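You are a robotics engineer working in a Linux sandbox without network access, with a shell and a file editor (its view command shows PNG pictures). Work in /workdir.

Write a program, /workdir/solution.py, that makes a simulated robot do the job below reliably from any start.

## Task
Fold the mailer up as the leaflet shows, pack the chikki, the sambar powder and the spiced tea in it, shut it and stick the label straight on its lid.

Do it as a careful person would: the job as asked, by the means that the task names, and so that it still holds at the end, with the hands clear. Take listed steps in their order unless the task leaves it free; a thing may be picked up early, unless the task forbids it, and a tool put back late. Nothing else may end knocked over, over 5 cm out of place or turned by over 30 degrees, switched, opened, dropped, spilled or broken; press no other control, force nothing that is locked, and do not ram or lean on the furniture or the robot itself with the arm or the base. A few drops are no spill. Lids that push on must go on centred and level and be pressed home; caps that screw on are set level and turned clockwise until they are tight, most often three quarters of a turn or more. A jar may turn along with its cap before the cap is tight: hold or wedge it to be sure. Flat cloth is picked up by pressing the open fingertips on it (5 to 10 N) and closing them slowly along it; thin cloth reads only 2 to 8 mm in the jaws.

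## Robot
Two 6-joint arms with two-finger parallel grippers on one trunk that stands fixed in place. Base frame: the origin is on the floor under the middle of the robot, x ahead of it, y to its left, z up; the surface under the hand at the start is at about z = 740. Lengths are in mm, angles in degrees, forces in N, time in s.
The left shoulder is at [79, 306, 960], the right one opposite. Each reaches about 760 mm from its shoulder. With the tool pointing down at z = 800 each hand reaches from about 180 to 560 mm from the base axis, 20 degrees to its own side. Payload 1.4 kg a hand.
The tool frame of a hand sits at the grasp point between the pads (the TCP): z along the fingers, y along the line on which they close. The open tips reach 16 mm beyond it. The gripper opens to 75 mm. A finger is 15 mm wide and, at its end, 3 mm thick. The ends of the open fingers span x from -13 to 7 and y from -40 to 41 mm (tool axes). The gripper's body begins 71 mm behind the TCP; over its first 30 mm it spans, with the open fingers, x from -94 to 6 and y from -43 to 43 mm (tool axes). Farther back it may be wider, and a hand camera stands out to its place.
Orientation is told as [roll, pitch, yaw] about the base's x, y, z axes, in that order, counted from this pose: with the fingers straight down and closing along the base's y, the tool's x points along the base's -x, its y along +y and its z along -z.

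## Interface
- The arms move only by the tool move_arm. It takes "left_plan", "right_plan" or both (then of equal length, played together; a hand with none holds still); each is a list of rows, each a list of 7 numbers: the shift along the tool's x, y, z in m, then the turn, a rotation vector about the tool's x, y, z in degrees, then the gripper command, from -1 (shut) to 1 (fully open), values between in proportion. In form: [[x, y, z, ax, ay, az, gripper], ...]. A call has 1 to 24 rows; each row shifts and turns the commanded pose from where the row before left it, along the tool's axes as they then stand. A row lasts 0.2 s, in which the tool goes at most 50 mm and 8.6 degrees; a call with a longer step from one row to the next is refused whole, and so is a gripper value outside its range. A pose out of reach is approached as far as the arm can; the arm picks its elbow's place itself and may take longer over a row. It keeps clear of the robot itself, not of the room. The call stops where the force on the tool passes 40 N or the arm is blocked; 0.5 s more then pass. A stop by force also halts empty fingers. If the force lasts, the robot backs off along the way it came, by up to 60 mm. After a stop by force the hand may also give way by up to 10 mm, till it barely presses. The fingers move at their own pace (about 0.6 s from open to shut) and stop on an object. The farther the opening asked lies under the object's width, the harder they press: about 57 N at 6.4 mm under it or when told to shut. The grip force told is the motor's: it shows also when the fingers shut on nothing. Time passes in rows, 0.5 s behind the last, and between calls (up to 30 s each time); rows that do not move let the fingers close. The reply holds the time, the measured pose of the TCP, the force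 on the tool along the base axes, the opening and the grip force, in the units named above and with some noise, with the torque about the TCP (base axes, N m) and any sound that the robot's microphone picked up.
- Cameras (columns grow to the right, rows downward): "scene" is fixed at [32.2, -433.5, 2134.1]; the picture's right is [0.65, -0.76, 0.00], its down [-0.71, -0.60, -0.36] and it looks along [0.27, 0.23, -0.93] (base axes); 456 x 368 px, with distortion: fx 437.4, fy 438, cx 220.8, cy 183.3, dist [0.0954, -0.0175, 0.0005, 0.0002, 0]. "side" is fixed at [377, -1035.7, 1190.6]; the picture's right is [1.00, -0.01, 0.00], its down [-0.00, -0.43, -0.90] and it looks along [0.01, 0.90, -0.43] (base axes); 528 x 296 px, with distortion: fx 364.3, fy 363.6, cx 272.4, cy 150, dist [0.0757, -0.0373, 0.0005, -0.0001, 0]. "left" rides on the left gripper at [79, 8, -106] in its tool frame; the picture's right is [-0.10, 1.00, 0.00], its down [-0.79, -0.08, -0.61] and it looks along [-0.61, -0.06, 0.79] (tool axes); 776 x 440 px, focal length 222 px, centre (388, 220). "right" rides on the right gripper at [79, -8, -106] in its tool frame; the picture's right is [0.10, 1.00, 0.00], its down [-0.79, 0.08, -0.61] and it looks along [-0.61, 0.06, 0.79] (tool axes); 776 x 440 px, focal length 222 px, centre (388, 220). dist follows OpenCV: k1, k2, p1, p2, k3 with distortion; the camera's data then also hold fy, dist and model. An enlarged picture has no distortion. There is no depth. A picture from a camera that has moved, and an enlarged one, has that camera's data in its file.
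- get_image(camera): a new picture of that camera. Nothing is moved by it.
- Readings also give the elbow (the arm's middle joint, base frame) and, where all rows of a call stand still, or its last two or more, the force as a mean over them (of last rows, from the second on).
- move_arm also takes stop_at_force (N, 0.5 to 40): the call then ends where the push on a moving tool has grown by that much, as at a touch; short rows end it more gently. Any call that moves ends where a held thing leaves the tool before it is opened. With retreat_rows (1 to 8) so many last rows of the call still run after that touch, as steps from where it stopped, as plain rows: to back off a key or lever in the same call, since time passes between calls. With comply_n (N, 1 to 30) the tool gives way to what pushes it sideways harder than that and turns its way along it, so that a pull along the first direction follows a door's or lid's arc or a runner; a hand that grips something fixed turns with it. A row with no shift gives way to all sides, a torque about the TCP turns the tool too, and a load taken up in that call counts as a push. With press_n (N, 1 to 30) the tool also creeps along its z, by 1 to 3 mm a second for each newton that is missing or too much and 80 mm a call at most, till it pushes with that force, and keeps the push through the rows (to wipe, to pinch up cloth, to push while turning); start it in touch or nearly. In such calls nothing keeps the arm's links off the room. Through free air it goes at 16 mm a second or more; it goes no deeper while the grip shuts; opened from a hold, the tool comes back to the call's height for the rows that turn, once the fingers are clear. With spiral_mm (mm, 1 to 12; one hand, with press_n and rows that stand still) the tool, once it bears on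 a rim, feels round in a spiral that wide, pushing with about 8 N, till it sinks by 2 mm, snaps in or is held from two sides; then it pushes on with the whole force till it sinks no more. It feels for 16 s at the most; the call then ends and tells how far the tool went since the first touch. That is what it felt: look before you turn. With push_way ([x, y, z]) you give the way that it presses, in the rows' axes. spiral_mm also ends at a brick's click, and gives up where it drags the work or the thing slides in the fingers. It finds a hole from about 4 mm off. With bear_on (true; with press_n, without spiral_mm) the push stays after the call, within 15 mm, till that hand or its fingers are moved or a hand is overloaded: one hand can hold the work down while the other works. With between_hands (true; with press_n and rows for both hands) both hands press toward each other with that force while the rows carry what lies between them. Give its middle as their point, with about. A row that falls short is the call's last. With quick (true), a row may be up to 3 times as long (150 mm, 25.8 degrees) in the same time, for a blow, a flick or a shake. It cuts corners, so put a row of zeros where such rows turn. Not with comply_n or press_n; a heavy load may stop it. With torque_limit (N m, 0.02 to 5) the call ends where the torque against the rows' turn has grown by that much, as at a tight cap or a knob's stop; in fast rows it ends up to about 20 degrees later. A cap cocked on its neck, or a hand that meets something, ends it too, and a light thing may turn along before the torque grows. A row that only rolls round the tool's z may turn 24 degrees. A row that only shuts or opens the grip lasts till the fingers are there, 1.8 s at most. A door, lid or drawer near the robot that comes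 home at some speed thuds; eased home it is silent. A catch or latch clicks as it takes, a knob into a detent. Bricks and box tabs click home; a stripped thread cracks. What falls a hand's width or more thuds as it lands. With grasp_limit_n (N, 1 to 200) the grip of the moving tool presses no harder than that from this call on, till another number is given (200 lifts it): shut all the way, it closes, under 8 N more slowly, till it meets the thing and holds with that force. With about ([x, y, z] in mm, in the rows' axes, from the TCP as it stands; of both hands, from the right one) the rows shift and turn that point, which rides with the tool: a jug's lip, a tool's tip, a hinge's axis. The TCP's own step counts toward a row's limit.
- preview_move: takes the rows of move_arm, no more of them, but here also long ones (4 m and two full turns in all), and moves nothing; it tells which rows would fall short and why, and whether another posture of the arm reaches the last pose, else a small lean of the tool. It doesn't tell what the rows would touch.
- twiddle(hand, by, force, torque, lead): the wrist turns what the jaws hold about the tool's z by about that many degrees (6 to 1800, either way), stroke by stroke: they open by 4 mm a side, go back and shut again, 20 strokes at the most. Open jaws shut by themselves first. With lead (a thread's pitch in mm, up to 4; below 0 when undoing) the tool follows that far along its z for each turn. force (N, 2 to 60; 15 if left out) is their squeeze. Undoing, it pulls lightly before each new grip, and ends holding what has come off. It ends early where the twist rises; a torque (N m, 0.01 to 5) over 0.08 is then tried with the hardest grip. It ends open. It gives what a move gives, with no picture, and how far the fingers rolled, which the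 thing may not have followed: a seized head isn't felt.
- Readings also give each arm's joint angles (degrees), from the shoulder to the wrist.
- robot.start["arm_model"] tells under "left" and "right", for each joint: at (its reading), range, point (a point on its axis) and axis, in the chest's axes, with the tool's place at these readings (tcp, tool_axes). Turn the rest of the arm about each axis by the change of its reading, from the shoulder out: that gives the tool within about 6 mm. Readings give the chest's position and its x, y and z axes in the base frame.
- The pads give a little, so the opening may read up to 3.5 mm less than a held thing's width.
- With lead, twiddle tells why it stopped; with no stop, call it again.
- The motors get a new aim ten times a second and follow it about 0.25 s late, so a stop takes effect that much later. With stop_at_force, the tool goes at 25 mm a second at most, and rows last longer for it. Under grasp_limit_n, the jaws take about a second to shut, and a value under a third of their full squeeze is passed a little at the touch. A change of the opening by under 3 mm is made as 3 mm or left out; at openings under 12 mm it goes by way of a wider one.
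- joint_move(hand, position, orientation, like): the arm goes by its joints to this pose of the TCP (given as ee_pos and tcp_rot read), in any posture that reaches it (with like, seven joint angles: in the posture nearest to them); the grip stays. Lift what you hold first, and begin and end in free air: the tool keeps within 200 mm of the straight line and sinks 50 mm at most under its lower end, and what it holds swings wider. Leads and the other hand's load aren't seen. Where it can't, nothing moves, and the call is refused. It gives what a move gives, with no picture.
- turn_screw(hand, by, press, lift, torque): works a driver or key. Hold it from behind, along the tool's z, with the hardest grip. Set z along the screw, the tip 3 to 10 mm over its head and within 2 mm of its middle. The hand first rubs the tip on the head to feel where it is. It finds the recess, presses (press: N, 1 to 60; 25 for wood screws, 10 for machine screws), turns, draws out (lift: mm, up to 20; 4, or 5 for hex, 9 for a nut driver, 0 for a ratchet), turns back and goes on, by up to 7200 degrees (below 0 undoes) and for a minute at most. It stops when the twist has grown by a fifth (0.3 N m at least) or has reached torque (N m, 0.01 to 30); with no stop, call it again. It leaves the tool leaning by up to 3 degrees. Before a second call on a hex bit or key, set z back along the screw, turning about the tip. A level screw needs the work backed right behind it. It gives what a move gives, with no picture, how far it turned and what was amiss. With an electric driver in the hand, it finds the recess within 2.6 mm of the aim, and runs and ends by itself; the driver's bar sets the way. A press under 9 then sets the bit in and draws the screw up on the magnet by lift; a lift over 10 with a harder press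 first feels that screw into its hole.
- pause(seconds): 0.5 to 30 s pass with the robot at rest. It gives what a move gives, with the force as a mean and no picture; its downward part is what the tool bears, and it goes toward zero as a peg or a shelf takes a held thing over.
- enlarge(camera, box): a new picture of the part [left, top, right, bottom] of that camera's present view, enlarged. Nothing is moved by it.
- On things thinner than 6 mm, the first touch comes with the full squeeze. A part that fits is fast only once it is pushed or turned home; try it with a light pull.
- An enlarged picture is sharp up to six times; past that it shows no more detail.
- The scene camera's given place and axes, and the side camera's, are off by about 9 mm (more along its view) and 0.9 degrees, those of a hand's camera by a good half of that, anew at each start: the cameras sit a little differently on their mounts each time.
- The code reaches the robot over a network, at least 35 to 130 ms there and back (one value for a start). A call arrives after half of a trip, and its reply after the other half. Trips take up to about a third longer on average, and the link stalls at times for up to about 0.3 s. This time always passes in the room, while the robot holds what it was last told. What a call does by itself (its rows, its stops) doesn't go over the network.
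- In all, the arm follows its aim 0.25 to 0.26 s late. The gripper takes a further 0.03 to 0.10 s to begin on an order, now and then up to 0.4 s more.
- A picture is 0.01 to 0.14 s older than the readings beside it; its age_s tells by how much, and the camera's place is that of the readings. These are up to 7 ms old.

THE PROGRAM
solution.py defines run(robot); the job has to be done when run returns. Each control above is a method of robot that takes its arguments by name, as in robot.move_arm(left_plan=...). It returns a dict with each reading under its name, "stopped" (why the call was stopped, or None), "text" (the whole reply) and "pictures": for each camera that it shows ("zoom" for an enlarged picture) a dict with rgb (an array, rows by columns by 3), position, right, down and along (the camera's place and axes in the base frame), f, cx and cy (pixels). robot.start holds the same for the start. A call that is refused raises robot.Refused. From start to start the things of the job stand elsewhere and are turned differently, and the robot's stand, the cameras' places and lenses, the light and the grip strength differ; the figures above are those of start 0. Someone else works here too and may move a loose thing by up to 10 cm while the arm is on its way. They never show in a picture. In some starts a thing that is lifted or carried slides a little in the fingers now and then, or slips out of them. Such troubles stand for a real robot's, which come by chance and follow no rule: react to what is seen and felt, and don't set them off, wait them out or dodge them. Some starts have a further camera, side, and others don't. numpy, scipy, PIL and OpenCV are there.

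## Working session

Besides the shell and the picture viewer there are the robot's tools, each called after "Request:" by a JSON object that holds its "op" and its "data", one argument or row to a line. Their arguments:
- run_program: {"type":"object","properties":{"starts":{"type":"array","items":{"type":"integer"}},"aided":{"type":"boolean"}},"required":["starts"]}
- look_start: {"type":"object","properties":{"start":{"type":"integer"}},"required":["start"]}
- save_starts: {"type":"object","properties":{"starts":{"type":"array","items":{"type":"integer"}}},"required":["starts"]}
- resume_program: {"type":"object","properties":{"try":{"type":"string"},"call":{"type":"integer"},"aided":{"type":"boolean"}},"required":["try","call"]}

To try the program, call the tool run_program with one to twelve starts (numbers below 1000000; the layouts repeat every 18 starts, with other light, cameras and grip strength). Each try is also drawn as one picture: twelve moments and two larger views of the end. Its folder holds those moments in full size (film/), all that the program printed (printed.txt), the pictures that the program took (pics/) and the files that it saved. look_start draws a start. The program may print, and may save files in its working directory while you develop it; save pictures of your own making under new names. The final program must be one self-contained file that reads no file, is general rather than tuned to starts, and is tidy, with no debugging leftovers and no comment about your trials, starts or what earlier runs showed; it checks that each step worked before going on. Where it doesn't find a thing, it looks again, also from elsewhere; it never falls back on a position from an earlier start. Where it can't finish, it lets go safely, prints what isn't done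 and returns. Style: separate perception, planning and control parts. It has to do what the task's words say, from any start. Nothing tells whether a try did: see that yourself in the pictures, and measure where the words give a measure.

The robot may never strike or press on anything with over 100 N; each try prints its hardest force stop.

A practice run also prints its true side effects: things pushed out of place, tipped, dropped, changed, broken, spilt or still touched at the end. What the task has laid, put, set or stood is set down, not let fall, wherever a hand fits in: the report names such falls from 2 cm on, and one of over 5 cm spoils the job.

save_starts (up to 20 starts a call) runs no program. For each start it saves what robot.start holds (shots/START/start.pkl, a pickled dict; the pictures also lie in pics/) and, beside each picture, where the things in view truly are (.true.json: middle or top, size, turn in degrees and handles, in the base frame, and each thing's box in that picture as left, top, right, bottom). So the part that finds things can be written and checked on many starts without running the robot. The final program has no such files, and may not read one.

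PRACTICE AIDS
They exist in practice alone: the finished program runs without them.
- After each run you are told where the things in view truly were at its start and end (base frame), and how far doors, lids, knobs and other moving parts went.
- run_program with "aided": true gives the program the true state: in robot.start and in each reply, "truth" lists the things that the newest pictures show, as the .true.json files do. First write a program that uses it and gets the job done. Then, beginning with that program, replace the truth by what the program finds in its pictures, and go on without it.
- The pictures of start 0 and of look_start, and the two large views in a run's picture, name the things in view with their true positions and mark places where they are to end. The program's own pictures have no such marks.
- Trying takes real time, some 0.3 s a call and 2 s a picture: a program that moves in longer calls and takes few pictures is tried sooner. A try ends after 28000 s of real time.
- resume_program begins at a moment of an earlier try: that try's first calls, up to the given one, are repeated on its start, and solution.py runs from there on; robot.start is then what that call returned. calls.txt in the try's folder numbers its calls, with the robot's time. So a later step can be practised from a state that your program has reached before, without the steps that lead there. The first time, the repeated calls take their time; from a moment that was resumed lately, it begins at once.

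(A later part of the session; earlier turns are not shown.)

```bash
cd /workdir; cat parts/40_room* parts/50_control*
```

```text
# ============================================================================
# Planning: free room and routes through it
# ============================================================================

def outline_maps():
    """For each panel, how far each point of the flat blank's plane lies outside it."""
    coarse = BLANK.map[2::4, 2::4]
    return np.array([cv2.distanceTransform(np.pad(np.uint8(coarse != index), 60, constant_values=1), cv2.DIST_L2, 5)
                     for index in range(len(NAMES))])


OUTLINE_MAPS = outline_maps()


class Block:
    """An upright box that stands on the table."""

    def __init__(self, frame, size):
        """frame: at the middle of its foot."""
        self.frame, self.size = frame, np.array(size, float)

    def distance(self, points):
        local = apply(inverse(self.frame), points) - EZ * self.size[2] / 2
        beyond = np.abs(local) - self.size / 2
        return np.linalg.norm(np.maximum(beyond, 0), axis=-1) + np.minimum(beyond.max(-1), 0)


ROBOT_BODY = [Block(pose((0, 0, 0)), (290, 800, 870)), Block(pose((0, 0, 0)), (90, 90, 2000))]


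class Room:
    """What an arm must keep clear of."""

    def __init__(self, frame, angles, blocks=(), other_arm=None, touched=()):
        self.table, self.blocks, self.other_arm = frame[2, 3], list(blocks), other_arm
        self.frames, self.touched = frame @ all_placed(angles), touched

    def distances(self, points):
        """For each obstacle, how far the points lie from it."""
        found = {"table": points[..., 2] - self.table}
        for name, frame, outside in zip(NAMES, self.frames, OUTLINE_MAPS):
            flat = apply(inverse(frame), points)
            cell = (flat[..., :2] - BLANK.CORNER + 60).clip(0, vec(*outside.shape[::-1]) - 1).astype(int)
            found[name] = np.hypot(outside[cell[..., 1], cell[..., 0]], flat[..., 2] - CARD / 2) - CARD / 2
        found["robot"] = np.minimum(*(block.distance(points) for block in ROBOT_BODY)) - 10
        found["robot"][..., -4:] = 1000
        for index, block in enumerate(self.blocks):
            found["thing", index] = block.distance(points)
        if self.other_arm is not None:
            found["other arm"] = arm_distance(points, self.other_arm) - 5
        return found

    def gap(self, balls):
        return min((distance - RADII).min() for name, distance in self.distances(balls).items()
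                   if name not in self.touched)

    def eases(self, balls, working):
        """For each obstacle, the room left as a share of what is wanted, which grows away from the fingertips.

        So many mm of the fingers' ends may meet what is to be touched.
        """
        back = np.r_[16 - HAND_BALLS[:, 2], np.full(len(RADII) - len(HAND_BALLS), 200)]
        wanted = 6 + np.minimum(0.2 * back, 16)
        return {name: ((distance - RADII + 3) / wanted)[..., back > (working if name in self.touched else 0)].min(-1)
                for name, distance in self.distances(balls).items()}


def make_stances(tilts):
    """Rotations of the tool, spread evenly over these tilts from straight down."""
    return np.array([rot(vec(cosd(way), sind(way), 0) * tilt) @ rot(EZ * roll) @ FINGERS_DOWN for tilt in tilts
                     for way in np.linspace(0, 360, 1 + int(27 * sind(tilt)), endpoint=False)
                     for roll in range(0, 360, 15)])


STANCES = make_stances((0, 12, 24, 36, 48, 60))


def rate_stances(errors, aim, rotations, room, working):
    """The postures for an aim with each of these rotations, and their ease: 1 is ample, under 0.25 may brush."""
    q, margin = errors.reading_for(pose(aim.place - rotations @ aim.on, rotations))
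    ease, near = margin / 14, margin > 2
    if near.any():
        ease[near] = np.min([ease[near], *room.eases(arm_balls(errors, q[near], aim.gap), working).values()], 0)
    return q, ease - 5 * ~near


def choose_stances(errors, steps):
    """For steps of (aim, rotations, room, working): the aims turned so that the arm has most room and turns least."""
    layers, total, last = [], None, None
    for aim, rotations, room, working in steps:
        q, ease = rate_stances(errors, aim, rotations, room, working)
        index = np.arange(len(q))
        cost = 30 * np.maximum(1 - ease, 0) ** 2 + 0.5 * (1 + rotations[index, 2, 2]) + 0.3 * (q[:, 5] / 100) ** 2
        kept = np.argsort(cost)[:400]
        index, q, ease, cost, before = index[kept], q[kept], ease[kept], cost[kept], None
        if total is not None:
            turns = (((q[:, None] - last) / 30) ** 2).sum(-1)
            ways = total + turns + turns ** 2
            before, cost = ways.argmin(1), cost + ways.min(1)
        total, last = cost, q
        layers.append((aim, rotations[index], ease, before))
    aims, least, best = [], np.inf, total.argmin()
    for aim, rotations, ease, before in layers[::-1]:
        aims.insert(0, aim.but(rotation=rotations[best]))
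        least, best = min(least, ease[best]), before is not None and before[best]
    return aims, least


def joint_way(postures, step):
    """The way through some postures, without the first, cut into steps."""
    way = []
    for a, b in zip(postures, postures[1:]):
        count = 1 + int((np.abs(b - a) * (1.5, 1.5, 1.5, 1, 1, 0.7)).max() / step)
        way += [a + (b - a) * (i + 1) / count for i in range(count)]
    return way


def route(room, errors, start, goal, gap, load=None, wanted=22):
    """Postures that lead from one to another with room to spare, or with the most that was found; and that room."""
    def tightest(postures, floor):
        least = wanted
        way = joint_way(postures, 3.5)
        for index in np.argsort((np.arange(len(way)) * 0.618) % 1):
            balls = arm_balls(errors, way[index], gap)
            allowed = min(max(np.linalg.norm(balls - end, axis=1).mean(), 0) * 0.25 + spare
                          for end, spare in zip(ends, spares))
            least = min(least, room_at(way[index], balls) + max(wanted - allowed, 0))
            if least <= floor:
                break
        return least

    def room_at(q, balls):
        if load is None:
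            return room.gap(balls)
        return min(room.gap(balls), *(far.min() - 5 for far in room.distances(apply(errors.true_tcp(q), load)).values()))

    def raised(q, back, up):
        tcp = errors.true_tcp(q)
        posture, margin = errors.reading_for(shifted(tcp, EZ * up - tcp[:3, 2] * back))
        return posture if margin > 0 else q

    ends = [arm_balls(errors, q, gap) for q in (start, goal)]
    spares = [room_at(q, end) - 1 for q, end in zip((start, goal), ends)]
    chance, limits = np.random.default_rng(0), errors.linkage.LIMITS
    ways = [[]] + [[raised(start, a, b), raised(goal, a, b)] for a, b in
                   ((40, 0), (0, 40), (50, 50), (100, 0), (0, 110), (80, 110), (0, 200))]
    for _ in range(150):
        first, last = (raised(q, chance.uniform(0, 110), chance.uniform(0, 120)) for q in (start, goal))
        middle = (first + last) / 2 + chance.normal(size=6) * (20, 15, 15, 25, 25, 25)
        ways.append([first, middle.clip(limits[:, 0] + 5, limits[:, 1] - 5), last])
    best, most = [], -np.inf
    for way in ways:
        least = tightest([start] + way + [goal], most)
        if least > most:
            best, most = way, least
        if most >= wanted - 3:
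            break
    return best + [goal], most

# ============================================================================
# Control
# ============================================================================

class Aim:
    """Where a point of the hand is to be, how the tool is turned, how far it is open and how it pushes there."""

    def __init__(self, place, rotation, gap=0.0, on=(0, 0, 16), push=(0, 0, 0)):
        self.on, self.gap, self.push = np.array(on, float), float(gap), np.array(push, float)
        self.place, self.rotation = np.array(place, float), rotation

    @property
    def tcp(self):
        return pose(self.place - self.rotation @ self.on, self.rotation)

    def but(self, **changes):
        return Aim(**{**vars(self), **changes})

    def moved(self, shift):
        return self.but(place=self.place + shift)

    def into(self, frame):
        """This aim, given in a frame, in the frame's parent."""
        turn = frame[:3, :3]
        return self.but(place=apply(frame, self.place), rotation=turn @ self.rotation, push=turn @ self.push)

    def toward(self, goal, part):
        start = apply(self.tcp, goal.on)
        return Aim(start + (goal.place - start) * part,
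                   self.rotation @ rot(turn_of(self.rotation.T @ goal.rotation) * part),
                   self.gap + (goal.gap - self.gap) * part, goal.on, self.push + (goal.push - self.push) * part)


def spaced(start, aims, step, turn):
    """The way through some aims, cut into rows of at most this step and turn."""
    rows = []
    for goal in aims:
        change = difference(start.tcp, goal.tcp)
        count = max(np.linalg.norm(change[:3]) / step, np.linalg.norm(change[3:]) / turn,
                    np.linalg.norm(goal.push - start.push) / 2.5, abs(goal.gap - start.gap) / max(step, 8), 0.1)
        count = int(np.ceil(count))
        rows += [start.toward(goal, (i + 1) / count) for i in range(count)]
        start = goal
    return rows


class Hand:
    """One arm: what it reads, what it was told, and where its fingers truly are."""

    FRICTION = vec(0.15, 0.4, 0.35, 0.2, 0.22, 0.15)  # how far each joint trails its command
    STIFFNESS = vec(80, 80, 80, 11, 11, 11) * 1000 * np.pi / 180  # N mm a degree

    def __init__(self, name, start):
        self.name, self.sign = name, 1 if name == "left" else -1
        self.linkage = Linkage(start["arm_model"][name], np.array(start["chest position"]))
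        self.read(start)
        self.errors = Errors(self.linkage, inverse(self.reading) @ camera_pose(start["pictures"][name]))
        self.restart(self.gap)

    def read(self, reply):
        self.reading = read_pose(reply[self.name + "_ee_pos"], reply[self.name + "_tcp_rot"])
        self.q = self.linkage.solve(self.reading)[0]
        self.force = np.array(reply[self.name + "_wrist_force"])
        self.gap = reply[self.name + "_finger_gap"]

    def restart(self, gap):
        """Takes the measured pose as the commanded one."""
        tcp = self.tcp
        self.aim = Aim(tcp[:3, 3], tcp[:3, :3], gap, (0, 0, 0))
        self.command, self.aim_q, self.lead, self.behind = self.reading, self.q, np.zeros(6), False

    def rebase(self):
        """Puts the aim where the standing command truly leads, after the errors have been estimated anew."""
        tcp = self.errors.true_tcp(self.aim_q)
        self.aim = self.aim.but(place=apply(tcp, self.aim.on), rotation=tcp[:3, :3])

    @property
    def tcp(self):
        return self.errors.true_tcp(self.q)

    def camera(self):
        return self.tcp @ self.errors.true_mount()

    def balls(self):
        return arm_balls(self.errors, self.q, self.gap)

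    def margin(self, aim):
        return self.errors.reading_for(aim.tcp)[1]

    def row(self, aim):
        """The row that reaches an aim: each joint leads by its friction and by its share of the push."""
        q, _ = self.errors.reading_for(aim.tcp)
        self.lead = np.clip(self.lead + 3 * (q - self.aim_q), -self.FRICTION, self.FRICTION)
        _, points, axes = self.linkage.chain(q)
        strain = np.cross(axes, aim.place - points) @ aim.push / self.STIFFNESS
        limits = self.linkage.LIMITS
        command = self.linkage.forward(np.clip(q + self.lead + strain, limits[:, 0] + 0.7, limits[:, 1] - 0.7))
        step = difference(self.command, command)
        excess = max(np.linalg.norm(step[:3]) / 49, np.linalg.norm(step[3:]) / 8.4, 1)
        step, self.behind = step / excess, excess > 1
        self.command, self.aim, self.aim_q = self.command @ nudge(step), aim, q
        return [*(step[:3] / 1000).tolist(), *step[3:].tolist(), float(np.clip(aim.gap / 37.5 - 1, -1, 1))]


class Motion:
    """Moves the hands along ways given as aims in the base frame."""

    def __init__(self, robot):
        self.robot = robot
        self.left, self.right = Hand("left", robot.start), Hand("right", robot.start)
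        self.hands = (self.left, self.right)

    def take(self, reply):
        for hand in self.hands:
            hand.read(reply)
        self.reply = reply
        return reply

    def play(self, ways, **options):
        """Plays rows for one hand or both; tells why it stopped, if it did."""
        length = max(len(way) for way in ways.values())
        for first in range(0, length, 24):
            plans = {}
            for hand, way in ways.items():
                rows = (way + [way[-1]] * length)[first:min(length, first + 24)]
                plans[hand.name + "_plan"] = [hand.row(aim) for aim in rows]
            reply = self.take(self.robot.move_arm(**plans, **options))
            if reply["stopped"] or "now the measured one" in reply["text"]:
                for hand in self.hands if reply["stopped"] else ways:
                    hand.restart(hand.aim.gap)
                return reply["stopped"] or "a pose was out of reach"
        if any(hand.behind for hand in ways):
            return self.play({hand: [hand.aim] * 3 for hand in ways}, **options)
        return None

    def go(self, hand, aims, step=35, turn=6, **options):
        return self.play({hand: spaced(hand.aim, aims, step, turn)}, **options)

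    def travel(self, hand, postures, aim):
        """Goes through these postures by the joints, so that the wrist never meets its stops, and ends at an aim."""
        frames = [hand.errors.true_tcp(q) for q in joint_way([hand.aim_q] + postures, 10)[:-1]]
        gaps = np.interp(np.linspace(0, 1, len(frames)), (0.3, 0.7), (hand.aim.gap, aim.gap))
        way = [Aim(frame[:3, 3], frame[:3, :3], gap, (0, 0, 0)) for frame, gap in zip(frames, gaps)]
        return self.go(hand, way + [aim], 45, 8)

    def resync(self, hand):
        """Makes the commanded pose known exactly; the hand must be in free air."""
        self.take(self.robot.joint_move(hand=hand.name, position=hand.command[:3, 3].tolist(),
                                        orientation=[float(a) for a in told_angles(hand.command)]))
```

```bash
cd /workdir; cat dev/h.py dev/e2.py dev/off.py
```

```text
import pickle
np.set_printoptions(precision=1,suppress=True,linewidth=200)
LOGF=open('log.txt','w')
def P(*a): print(*a,file=LOGF,flush=True)
def tool(z,y):
    z=unit(np.array(z,float)); y=np.array(y,float); y=unit(y-z*(y@z)); return np.stack([cross(y,z),y,z],1)
def stance(cam,lean=0,pitch=0):
    '''cam: heading (deg, mailer frame) the camera stands toward; lean: hand body toward +X; pitch: fingers point toward +Y'''
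    return rot(EX*pitch)@rot(EY*lean)@rot(EZ*(cam-180))@FINGERS_DOWN
TNAMES={'mailer front wall':'front','mailer back wall':'back','mailer lid':'lid','mailer tuck flap':'flap'}
for s_,w_ in ((1,'right'),(-1,'left')):
    TNAMES.update({f'mailer {w_} front ear':('front ear',s_),f'mailer {w_} back ear':('back ear',s_),f'mailer {w_} outer wall':('outer',s_),f'mailer {w_} wall top':('top',s_),f'mailer {w_} inner wall':('inner',s_),f'mailer {w_} lid wing':('wing',s_),f'mailer {w_} wing':('wing',s_)})
def short(k): return k if isinstance(k,str) else ''.join(w[0] for w in k[0].split())+'+-'[k[1]<0]
class Count:
    def __init__(s,robot,n): s.r,s.n,s.start,s.Refused=robot,n,robot.start,robot.Refused
    def __getattr__(s,k):
        def f(**a):
            s.n+=1; r=getattr(s.r,k)(**a); s.last=r; upd(r); return r
        return f
TANG={}; ANG={}; M=np.eye(4); TRUE={}; BLOCKS=[]; DATA=[]; SHOTS=[0]
def upd(r):
    for t in r.get('truth',[]):
        TRUE[t['name']]=t
        if t['name'] in TNAMES and 'now' in t: TANG[TNAMES[t['name']]]=t['now']
def fix(): M[:]=B.frame; ANG.update(B.angles)
def tr():
    t=TRUE.get('mailer'); seen=[TNAMES.get(x['name']) for x in RB.last.get('truth',[])]
    return ('T%s y%s t%s '%([int(c) for c in t['centre']],t['yaw'],t['tilt']) if t else '')+' '.join('%s=%d'%(short(k),round(v)) for k,v in TANG.items() if abs(v)>1.5 and k in seen and k not in EXTRA.get('mute',()))
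def est(): return 'E%s '%B.values[:4]+' '.join('%s=%d'%(short(k),round(v)) for k,v in B.angles.items() if abs(v)>1.5 and k not in EXTRA.get('mute',()))
def show(h,tag=''):
    Mi=inverse(M); a=h.aim; P('#%d'%RB.n,tag,h.name[0],'aim',apply(Mi,a.place),'is',apply(Mi@h.tcp,a.on),'F',h.force@M[:3,:3],'o%.0f'%np.linalg.norm(other(h).force),'g%.1f/%.0f'%(h.gap,m.reply[h.name+'_grip_force']),(m.reply['stopped'] or '')[:90],*[l[:200] for l in m.reply['text'].split('\n') if any(w in l for w in ('sound','hear','short','clear','reach'))],tr())
def other(h): return R if h is L else L
def room(h,ang=None,touched=(),arm=True): return Room(M,ang or ANG,BLOCKS,other(h).balls() if arm else None,touched)
def balls(h,a): return arm_balls(h.errors,h.errors.reading_for(a.into(M).tcp)[0],a.gap)
def score(h,a,ang=None,touched=(),working=28,arm=True):
    d=room(h,ang,touched,arm).eases(balls(h,a),working); d['reach']=h.margin(a.into(M))/14; n=min(d,key=d.get); return '%.2f%s'%(d[n],short(n))
def plan(h,steps,arm=True,tag=''):
    """steps: (aim, rotations, angle changes, touched, working) in the mailer frame"""
    aims,least=choose_stances(h.errors,[(a.into(M),M[:3,:3]@r,room(h,{**ANG,**an},t,arm),w) for a,r,an,t,w in steps])
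    aims=[a.into(inverse(M)) for a in aims]
    P('plan',tag,h.name[0],'%.2f'%least,*['%s(%s)'%(score(h,a,{**ANG,**st[2]},st[3],st[4],arm),desc(a.rotation)) for a,st in zip(aims,steps)])
    return aims
def desc(r): return 't%d>%d c%d'%(round(np.degrees(np.arccos(np.clip(-r[2,2],-1,1)))),round(heading(-r[:,2])),round(heading(r[:,0])))
def go(h,*aims,tag=None,ok=False,**k):
    lo=min(h.margin(a.into(M)) for a in aims); g=min(arm_gap(balls(h,a),other(h).balls()) for a in aims)
    if g<12: P('  arms gap',round(g))
    if g<-5: raise Halt('arms')
    why=m.go(h,[a.into(M) for a in aims],**k)
    if tag is not None or why or lo<4: show(h,str(tag)+('' if lo>4 else ' MARGIN %d'%lo))
    if why: P('   TEXT',m.reply['stopped'],'|',' '.join(l for l in m.reply['text'].split('\n') if ':' not in l or 'heard' in l)[:300])
    if why and not ok: raise Halt(why)
    return why
class Halt(Exception): pass
def park(h,z=130,x=230,y=-10):
    s=-h.sign; swing(h,Aim((s*x,y,z),stance(90-90*s,s*15),h.aim.gap),keep=True)
def run(robot):
    try: main(robot)
    except Halt as e: P('HALT',e)
    except Exception:
        import traceback; P(traceback.format_exc()[-900:])
    pickle.dump(DATA,open('data.pkl','wb'))
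def both(la,ra,step=20,turn=5,tag=None,**k):
    lw,rw=[],[]; l0,r0=L.aim,R.aim
    for a,b in zip(la,ra):
        a,b=a.into(M),b.into(M); n=max(len(spaced(l0,[a],step,turn)),len(spaced(r0,[b],step,turn)))
        lw+=[l0.toward(a,(i+1)/n) for i in range(n)]; rw+=[r0.toward(b,(i+1)/n) for i in range(n)]; l0,r0=a,b
    why=m.play({L:lw,R:rw},**k)
    if tag is not None or why: show(L,tag); show(R,tag)
    return why
def swing(h,a,touched=(),keep=False,load=None):
    q,mar=h.errors.reading_for(a.into(M).tcp)
    if mar<3: P('swing margin',h.name,round(mar),q)
    o=other(h)
    if arm_gap(balls(h,a),o.balls())<40 and not o.aim.push.any() and not keep: park(o)
    way,least=route(room(h,touched=touched),h.errors,h.aim_q,q,a.gap,load)
    if least<15: P('  route room',round(least),len(way),score(h,a,working=0))
    why=m.travel(h,way,a.into(M))
    if why: show(h,'swing'); raise Halt(why)
    d=difference(h.reading,h.command)
    if np.linalg.norm(d[:3])>9 or np.linalg.norm(d[3:])>4: P('  DESYNC',h.name,d); m.resync(h)
def here(h): return h.aim.into(inverse(M))
def wait(s,tag=None):
    m.take(RB.pause(seconds=s))
    if tag is not None: P('#%d'%RB.n,tag,tr())
def pic(c): RB.get_image(camera=c); P('#%d'%RB.n,'pic',c,tr())
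def zoom(c,p,half=60):
    if c in('left','right'): C=(L if c=='left' else R).camera(); f,cx,cy=222,388,220
    else: p0=START['pictures'][c]; C=camera_pose(p0); f,cx,cy=p0['f'],p0['cx'],p0['cy']
    d=apply(inverse(C)@M,p); u,v=cx+f*d[0]/d[2],cy+f*d[1]/d[2]
    return RB.enlarge(camera=c,box=[int(u-half),int(v-half*.6),int(u+half),int(v+half*.6)])
def view_of(h,picture):
    view=View(picture); C=inverse(h.camera())
    for o in m.hands: view.hide(apply(C,o.balls()),RADII)
    return view
def draw(view,sk,txt=''):
    im=np.clip(view.rgb,0,255).astype(np.uint8).copy(); mt=sk.matches()
    for p,q in zip(sk.pixels,mt): cv2.circle(im,(int(p[0]*4),int(p[1]*4)),4,(0,255,0) if q>.4 else (255,0,0),-1,shift=2)
    cv2.putText(im,txt,(5,430),0,0.6,(255,255,0),2); return im
def fit_best(h,view):
    base=B.values.copy(),B.covariance.copy(); best=None; rng=np.random.default_rng(0); local=B.part[h.errors][h.errors.LOCAL]
    for attempt in range(8):
        B.values[:],B.covariance=base[0],base[1].copy()
        if attempt: B.loosen(5,1.5,[1]+[6]*16); B.covariance[local,local]+=np.r_[[0.5]*3,[2]*3]**2
        f=Fit(B,view,h.errors,h.camera); f.learn_card()
        if attempt>1: B.values[:]+=0.6*f.across@np.linalg.solve(np.linalg.cholesky(f.slopes@f.across+1e-6*np.eye(len(f.slopes))).T,rng.normal(size=len(f.slopes)))
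        f.refine(1 if attempt<2 else 0.6,14 if attempt else 8); q,n=f.quality(); q-=0.12*(attempt>0)
        if best is None or q>best[0]: best=q,n,attempt,f,B.values.copy(),B.covariance.copy()
        if best[0]>(0.68 if attempt==0 else 0.55) or n<30: break
    q,n,attempt,f,B.values[:],B.covariance=best
    return f,(q,n,attempt),base
def look(h,tag='',scans={},quiet=False,need=0.38):
    picture=RB.get_image(camera=h.name)['pictures'][h.name]
    h.q=h.linkage.solve(camera_pose(picture)@inverse(h.errors.mount))[0]
    DATA.append(dict(n=RB.n,cam=h.name,pic=picture,reply={k:v for k,v in m.reply.items() if k!='pictures'},truth=dict(TRUE),ang=dict(TANG),state=state(),command=h.command))
    B.new_posture(h.errors,h.q); B.loosen(0.3,0.1,[0.2]+[1.2]*16); view=view_of(h,picture); t0=apply(inverse(B.frame)@h.tcp,(0,0,16))
    for name,c in scans.items():
        f=Fit(B,view,h.errors,h.camera); f.learn_card(); a,sc=f.scan(name,c); B.expect(name,a,4)
    f,q,base=fit_best(h,view); cv2.imwrite('look_%03d.png'%RB.n,draw(view,f.sketch(),'%d %s %s %.2f'%(RB.n,h.name,tag,q[0]))[...,::-1])
    if q[0]>need: f.accept()
    else: B.values[:],B.covariance=base
    for o in m.hands: o.rebase()
    fix()
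    if not quiet or q[0]<0.7: P('#%d'%RB.n,'look',tag,h.name[0],'q%.2f/%d/%d'%q,'d',apply(inverse(B.frame)@h.tcp,(0,0,16))-t0,est(),tr())
    if q[0]<=need and q[1]>60: raise Halt('lost')
    return q[0]
def state(): return dict(values=B.values.copy(),cov=B.covariance.copy(),postures=[h.errors.posture for h in m.hands],true=dict(TRUE),hands=[(h.command,h.aim_q,h.lead,vars(h.aim)) for h in m.hands],extra=dict(EXTRA))
EXTRA={}
def done(tag=''):
    S={k:v for k,v in START.items() if k not in('pictures','truth','text')}; S['pictures']={k:{a:b for a,b in v.items() if a!='rgb'} for k,v in START['pictures'].items()}; pickle.dump((RB.n,state(),S),open('state_%d.pkl'%RB.n,'wb')); P('== #%d %s'%(RB.n,tag),est())
def setup(start):
    global m,L,R,B
    m=Motion(type('S',(),{'start':start})); L,R=m.hands; B=Belief([L.errors,R.errors])
def restore(st):
    B.values[:]=st['values']; B.covariance[:]=st['cov']; L.errors.posture,R.errors.posture=st['postures']; TRUE.update(st['true']); fix(); blocks()
def blocks():
    BLOCKS[:]=[Block(pose((*t['centre'][:2],740),rot(EZ*t['yaw'])),t['size']) for n,t in TRUE.items() if n in('chikki','sambar powder','spiced tea','label feeder')]
def begin(robot,free=True):
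    global RB,START
    n=0
    if 'STATE' in globals():
        import base64; n,st,START=pickle.loads(base64.b64decode(STATE))
    else: START=robot.start
    RB=Count(robot,n); RB.last=robot.start; setup(START); m.robot=RB; upd(robot.start); blocks()
    m.take(robot.start if 'left_ee_pos' in robot.start else RB.pause(seconds=0.5))
    if n: restore(st)
    for h in m.hands: h.restart(h.gap if h.gap>1 else 0)
    if n and 'hands' in st:
        EXTRA.update(st['extra'])
        for h,x in zip(m.hands,st['hands']): h.command,h.aim_q,h.lead=x[:3]; h.aim=Aim(**x[3])
    elif n and free:
        for h in m.hands: m.resync(h)
def survey():
    B.assume([0,1,3],[400,40,-90],[300,300,90]); fix()
    ways={h:spaced(h.aim,[Aim((310,h.sign*150,990),FINGERS_DOWN,75)],40,6) for h in m.hands}; m.play(ways)
    for h in m.hands:
        p=RB.get_image(camera=h.name)['pictures'][h.name]; view=view_of(h,p); B.new_posture(h.errors,h.q)
        g=np.mgrid[300:600:8,-450:450:8,740:741].reshape(3,-1).T; seen=apply(inverse(h.camera()),g); c=view.at(view.project(seen[view.shows(seen)]))
        t=tint(c)@unit(TINT_OVER_TABLE); table=np.median(c[(t>np.percentile(t,10))&(t<np.percentile(t,45))],0); view.card=table*np.exp([0.3,0.08,-0.11])
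        if h is L:
            x=Fit(B,view,h.errors,h.camera).locate(np.arange(-180,180,4),350); B.assume([0,1,3],x,[30,30,5]); P('located',x)
            v0=B.values.copy(); f=Fit(B,view,h.errors,h.camera); f.learn_card(); f.refine(0.4,10)
        else:
            f=Fit(B,view,h.errors,h.camera); f.learn_card(); f.refine(1,12)
        q=f.quality(); P('survey',q,est(),tr()); f.accept(); cv2.imwrite('look_%03d.png'%RB.n,draw(view,f.sketch())[...,::-1])
        DATA.append(dict(n=RB.n,cam=h.name,pic=p,reply={k:v for k,v in m.reply.items() if k!='pictures'},truth=dict(TRUE),ang=dict(TANG),state=state(),command=h.command))
    for h in m.hands: h.rebase()
    fix(); blocks()
def fingertips(h):
    view=View(RB.enlarge(camera=h.name,box=[283,136,493,255])['pictures']['zoom'])
    tips=np.array([(5.7,s*(h.gap/2+2),16) for s in (-1,1)]); red=view.rgb[...,0]
    pred=lambda:view.project(apply(inverse(h.errors.true_mount()),tips)).ravel()
    dark=red<0.55*np.median(red[:100])+0.45*np.percentile(red[-30:],20); n,lab=cv2.connectedComponents(np.uint8(dark)); seen=[]
    for p in pred().reshape(2,2):
        row=lab[-5]; xs=np.flatnonzero(row); x=xs[np.abs(xs-p[0]-np.sign(p[0]-388)*60).argmin()]
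        ys,xs=np.nonzero(lab==row[x]); seen+=[xs[ys<ys.min()+3].mean(),ys.min()-0.5]
    P('tips',h.name,np.array(seen)-pred()); B.observe(pred,np.array(seen),1.5,B.part[h.errors][16:22]); h.rebase()
def calibrate():
    for h in m.hands:
        m.go(other(h),[Aim((300,-h.sign*380,950),FINGERS_DOWN,75)]); Z=rot(EZ*-B.values[3])
        swing(h,Aim((0,20,45),Z@FINGERS_DOWN,75)); look(h); fingertips(h)
        for p,r in (((0,0,70),rot(EX*-h.sign*25)@rot(EZ*-h.sign*90)),((0,0,70),rot(EY*-25)@rot(EX*h.sign*15)@rot(EZ*-h.sign*30))):
            swing(h,Aim(p,Z@r@FINGERS_DOWN,75)); look(h)
def main(robot):
    begin(robot)
    BLOCKS[:]=[b for b in BLOCKS if np.linalg.norm(b.frame[:2,3]-M[:2,3])>100]
    park(L); label(R,pose(vec(545,-311,815)+(1,-2,-1),rot(EZ*-74))); done()
import glob,os,sys,time,json
os.chdir('/workdir/viz')
for f in sorted(glob.glob('/workdir/parts/*.py'))+['/workdir/dev/h.py']: exec(open(f).read())
from PIL import Image
START=pickle.load(open('/workdir/shots/10/start.pkl','rb')); setup(START)
def at(x,y,yaw): B.values[[0,1,3]]=x,y,yaw; fix()
def mg(h,a): return round(h.margin(a.into(M)))
def qq(h,a): return h.errors.reading_for(a.into(M).tcp)[0].round()
def loadpic(f):
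    p=json.load(open(f[:-4]+'.json')); p['rgb']=np.array(Image.open(f).convert('RGB')); return p
def sheet(ims,cols=2,w=900):
    ims=[cv2.resize(i,(w,w*440//776),interpolation=cv2.INTER_AREA) for i in ims]; ims+=[ims[0]*0]*(-len(ims)%cols)
    Image.fromarray(np.vstack([np.hstack(ims[i:i+cols]) for i in range(0,len(ims),cols)])).save('/workdir/viz/m.png')
```

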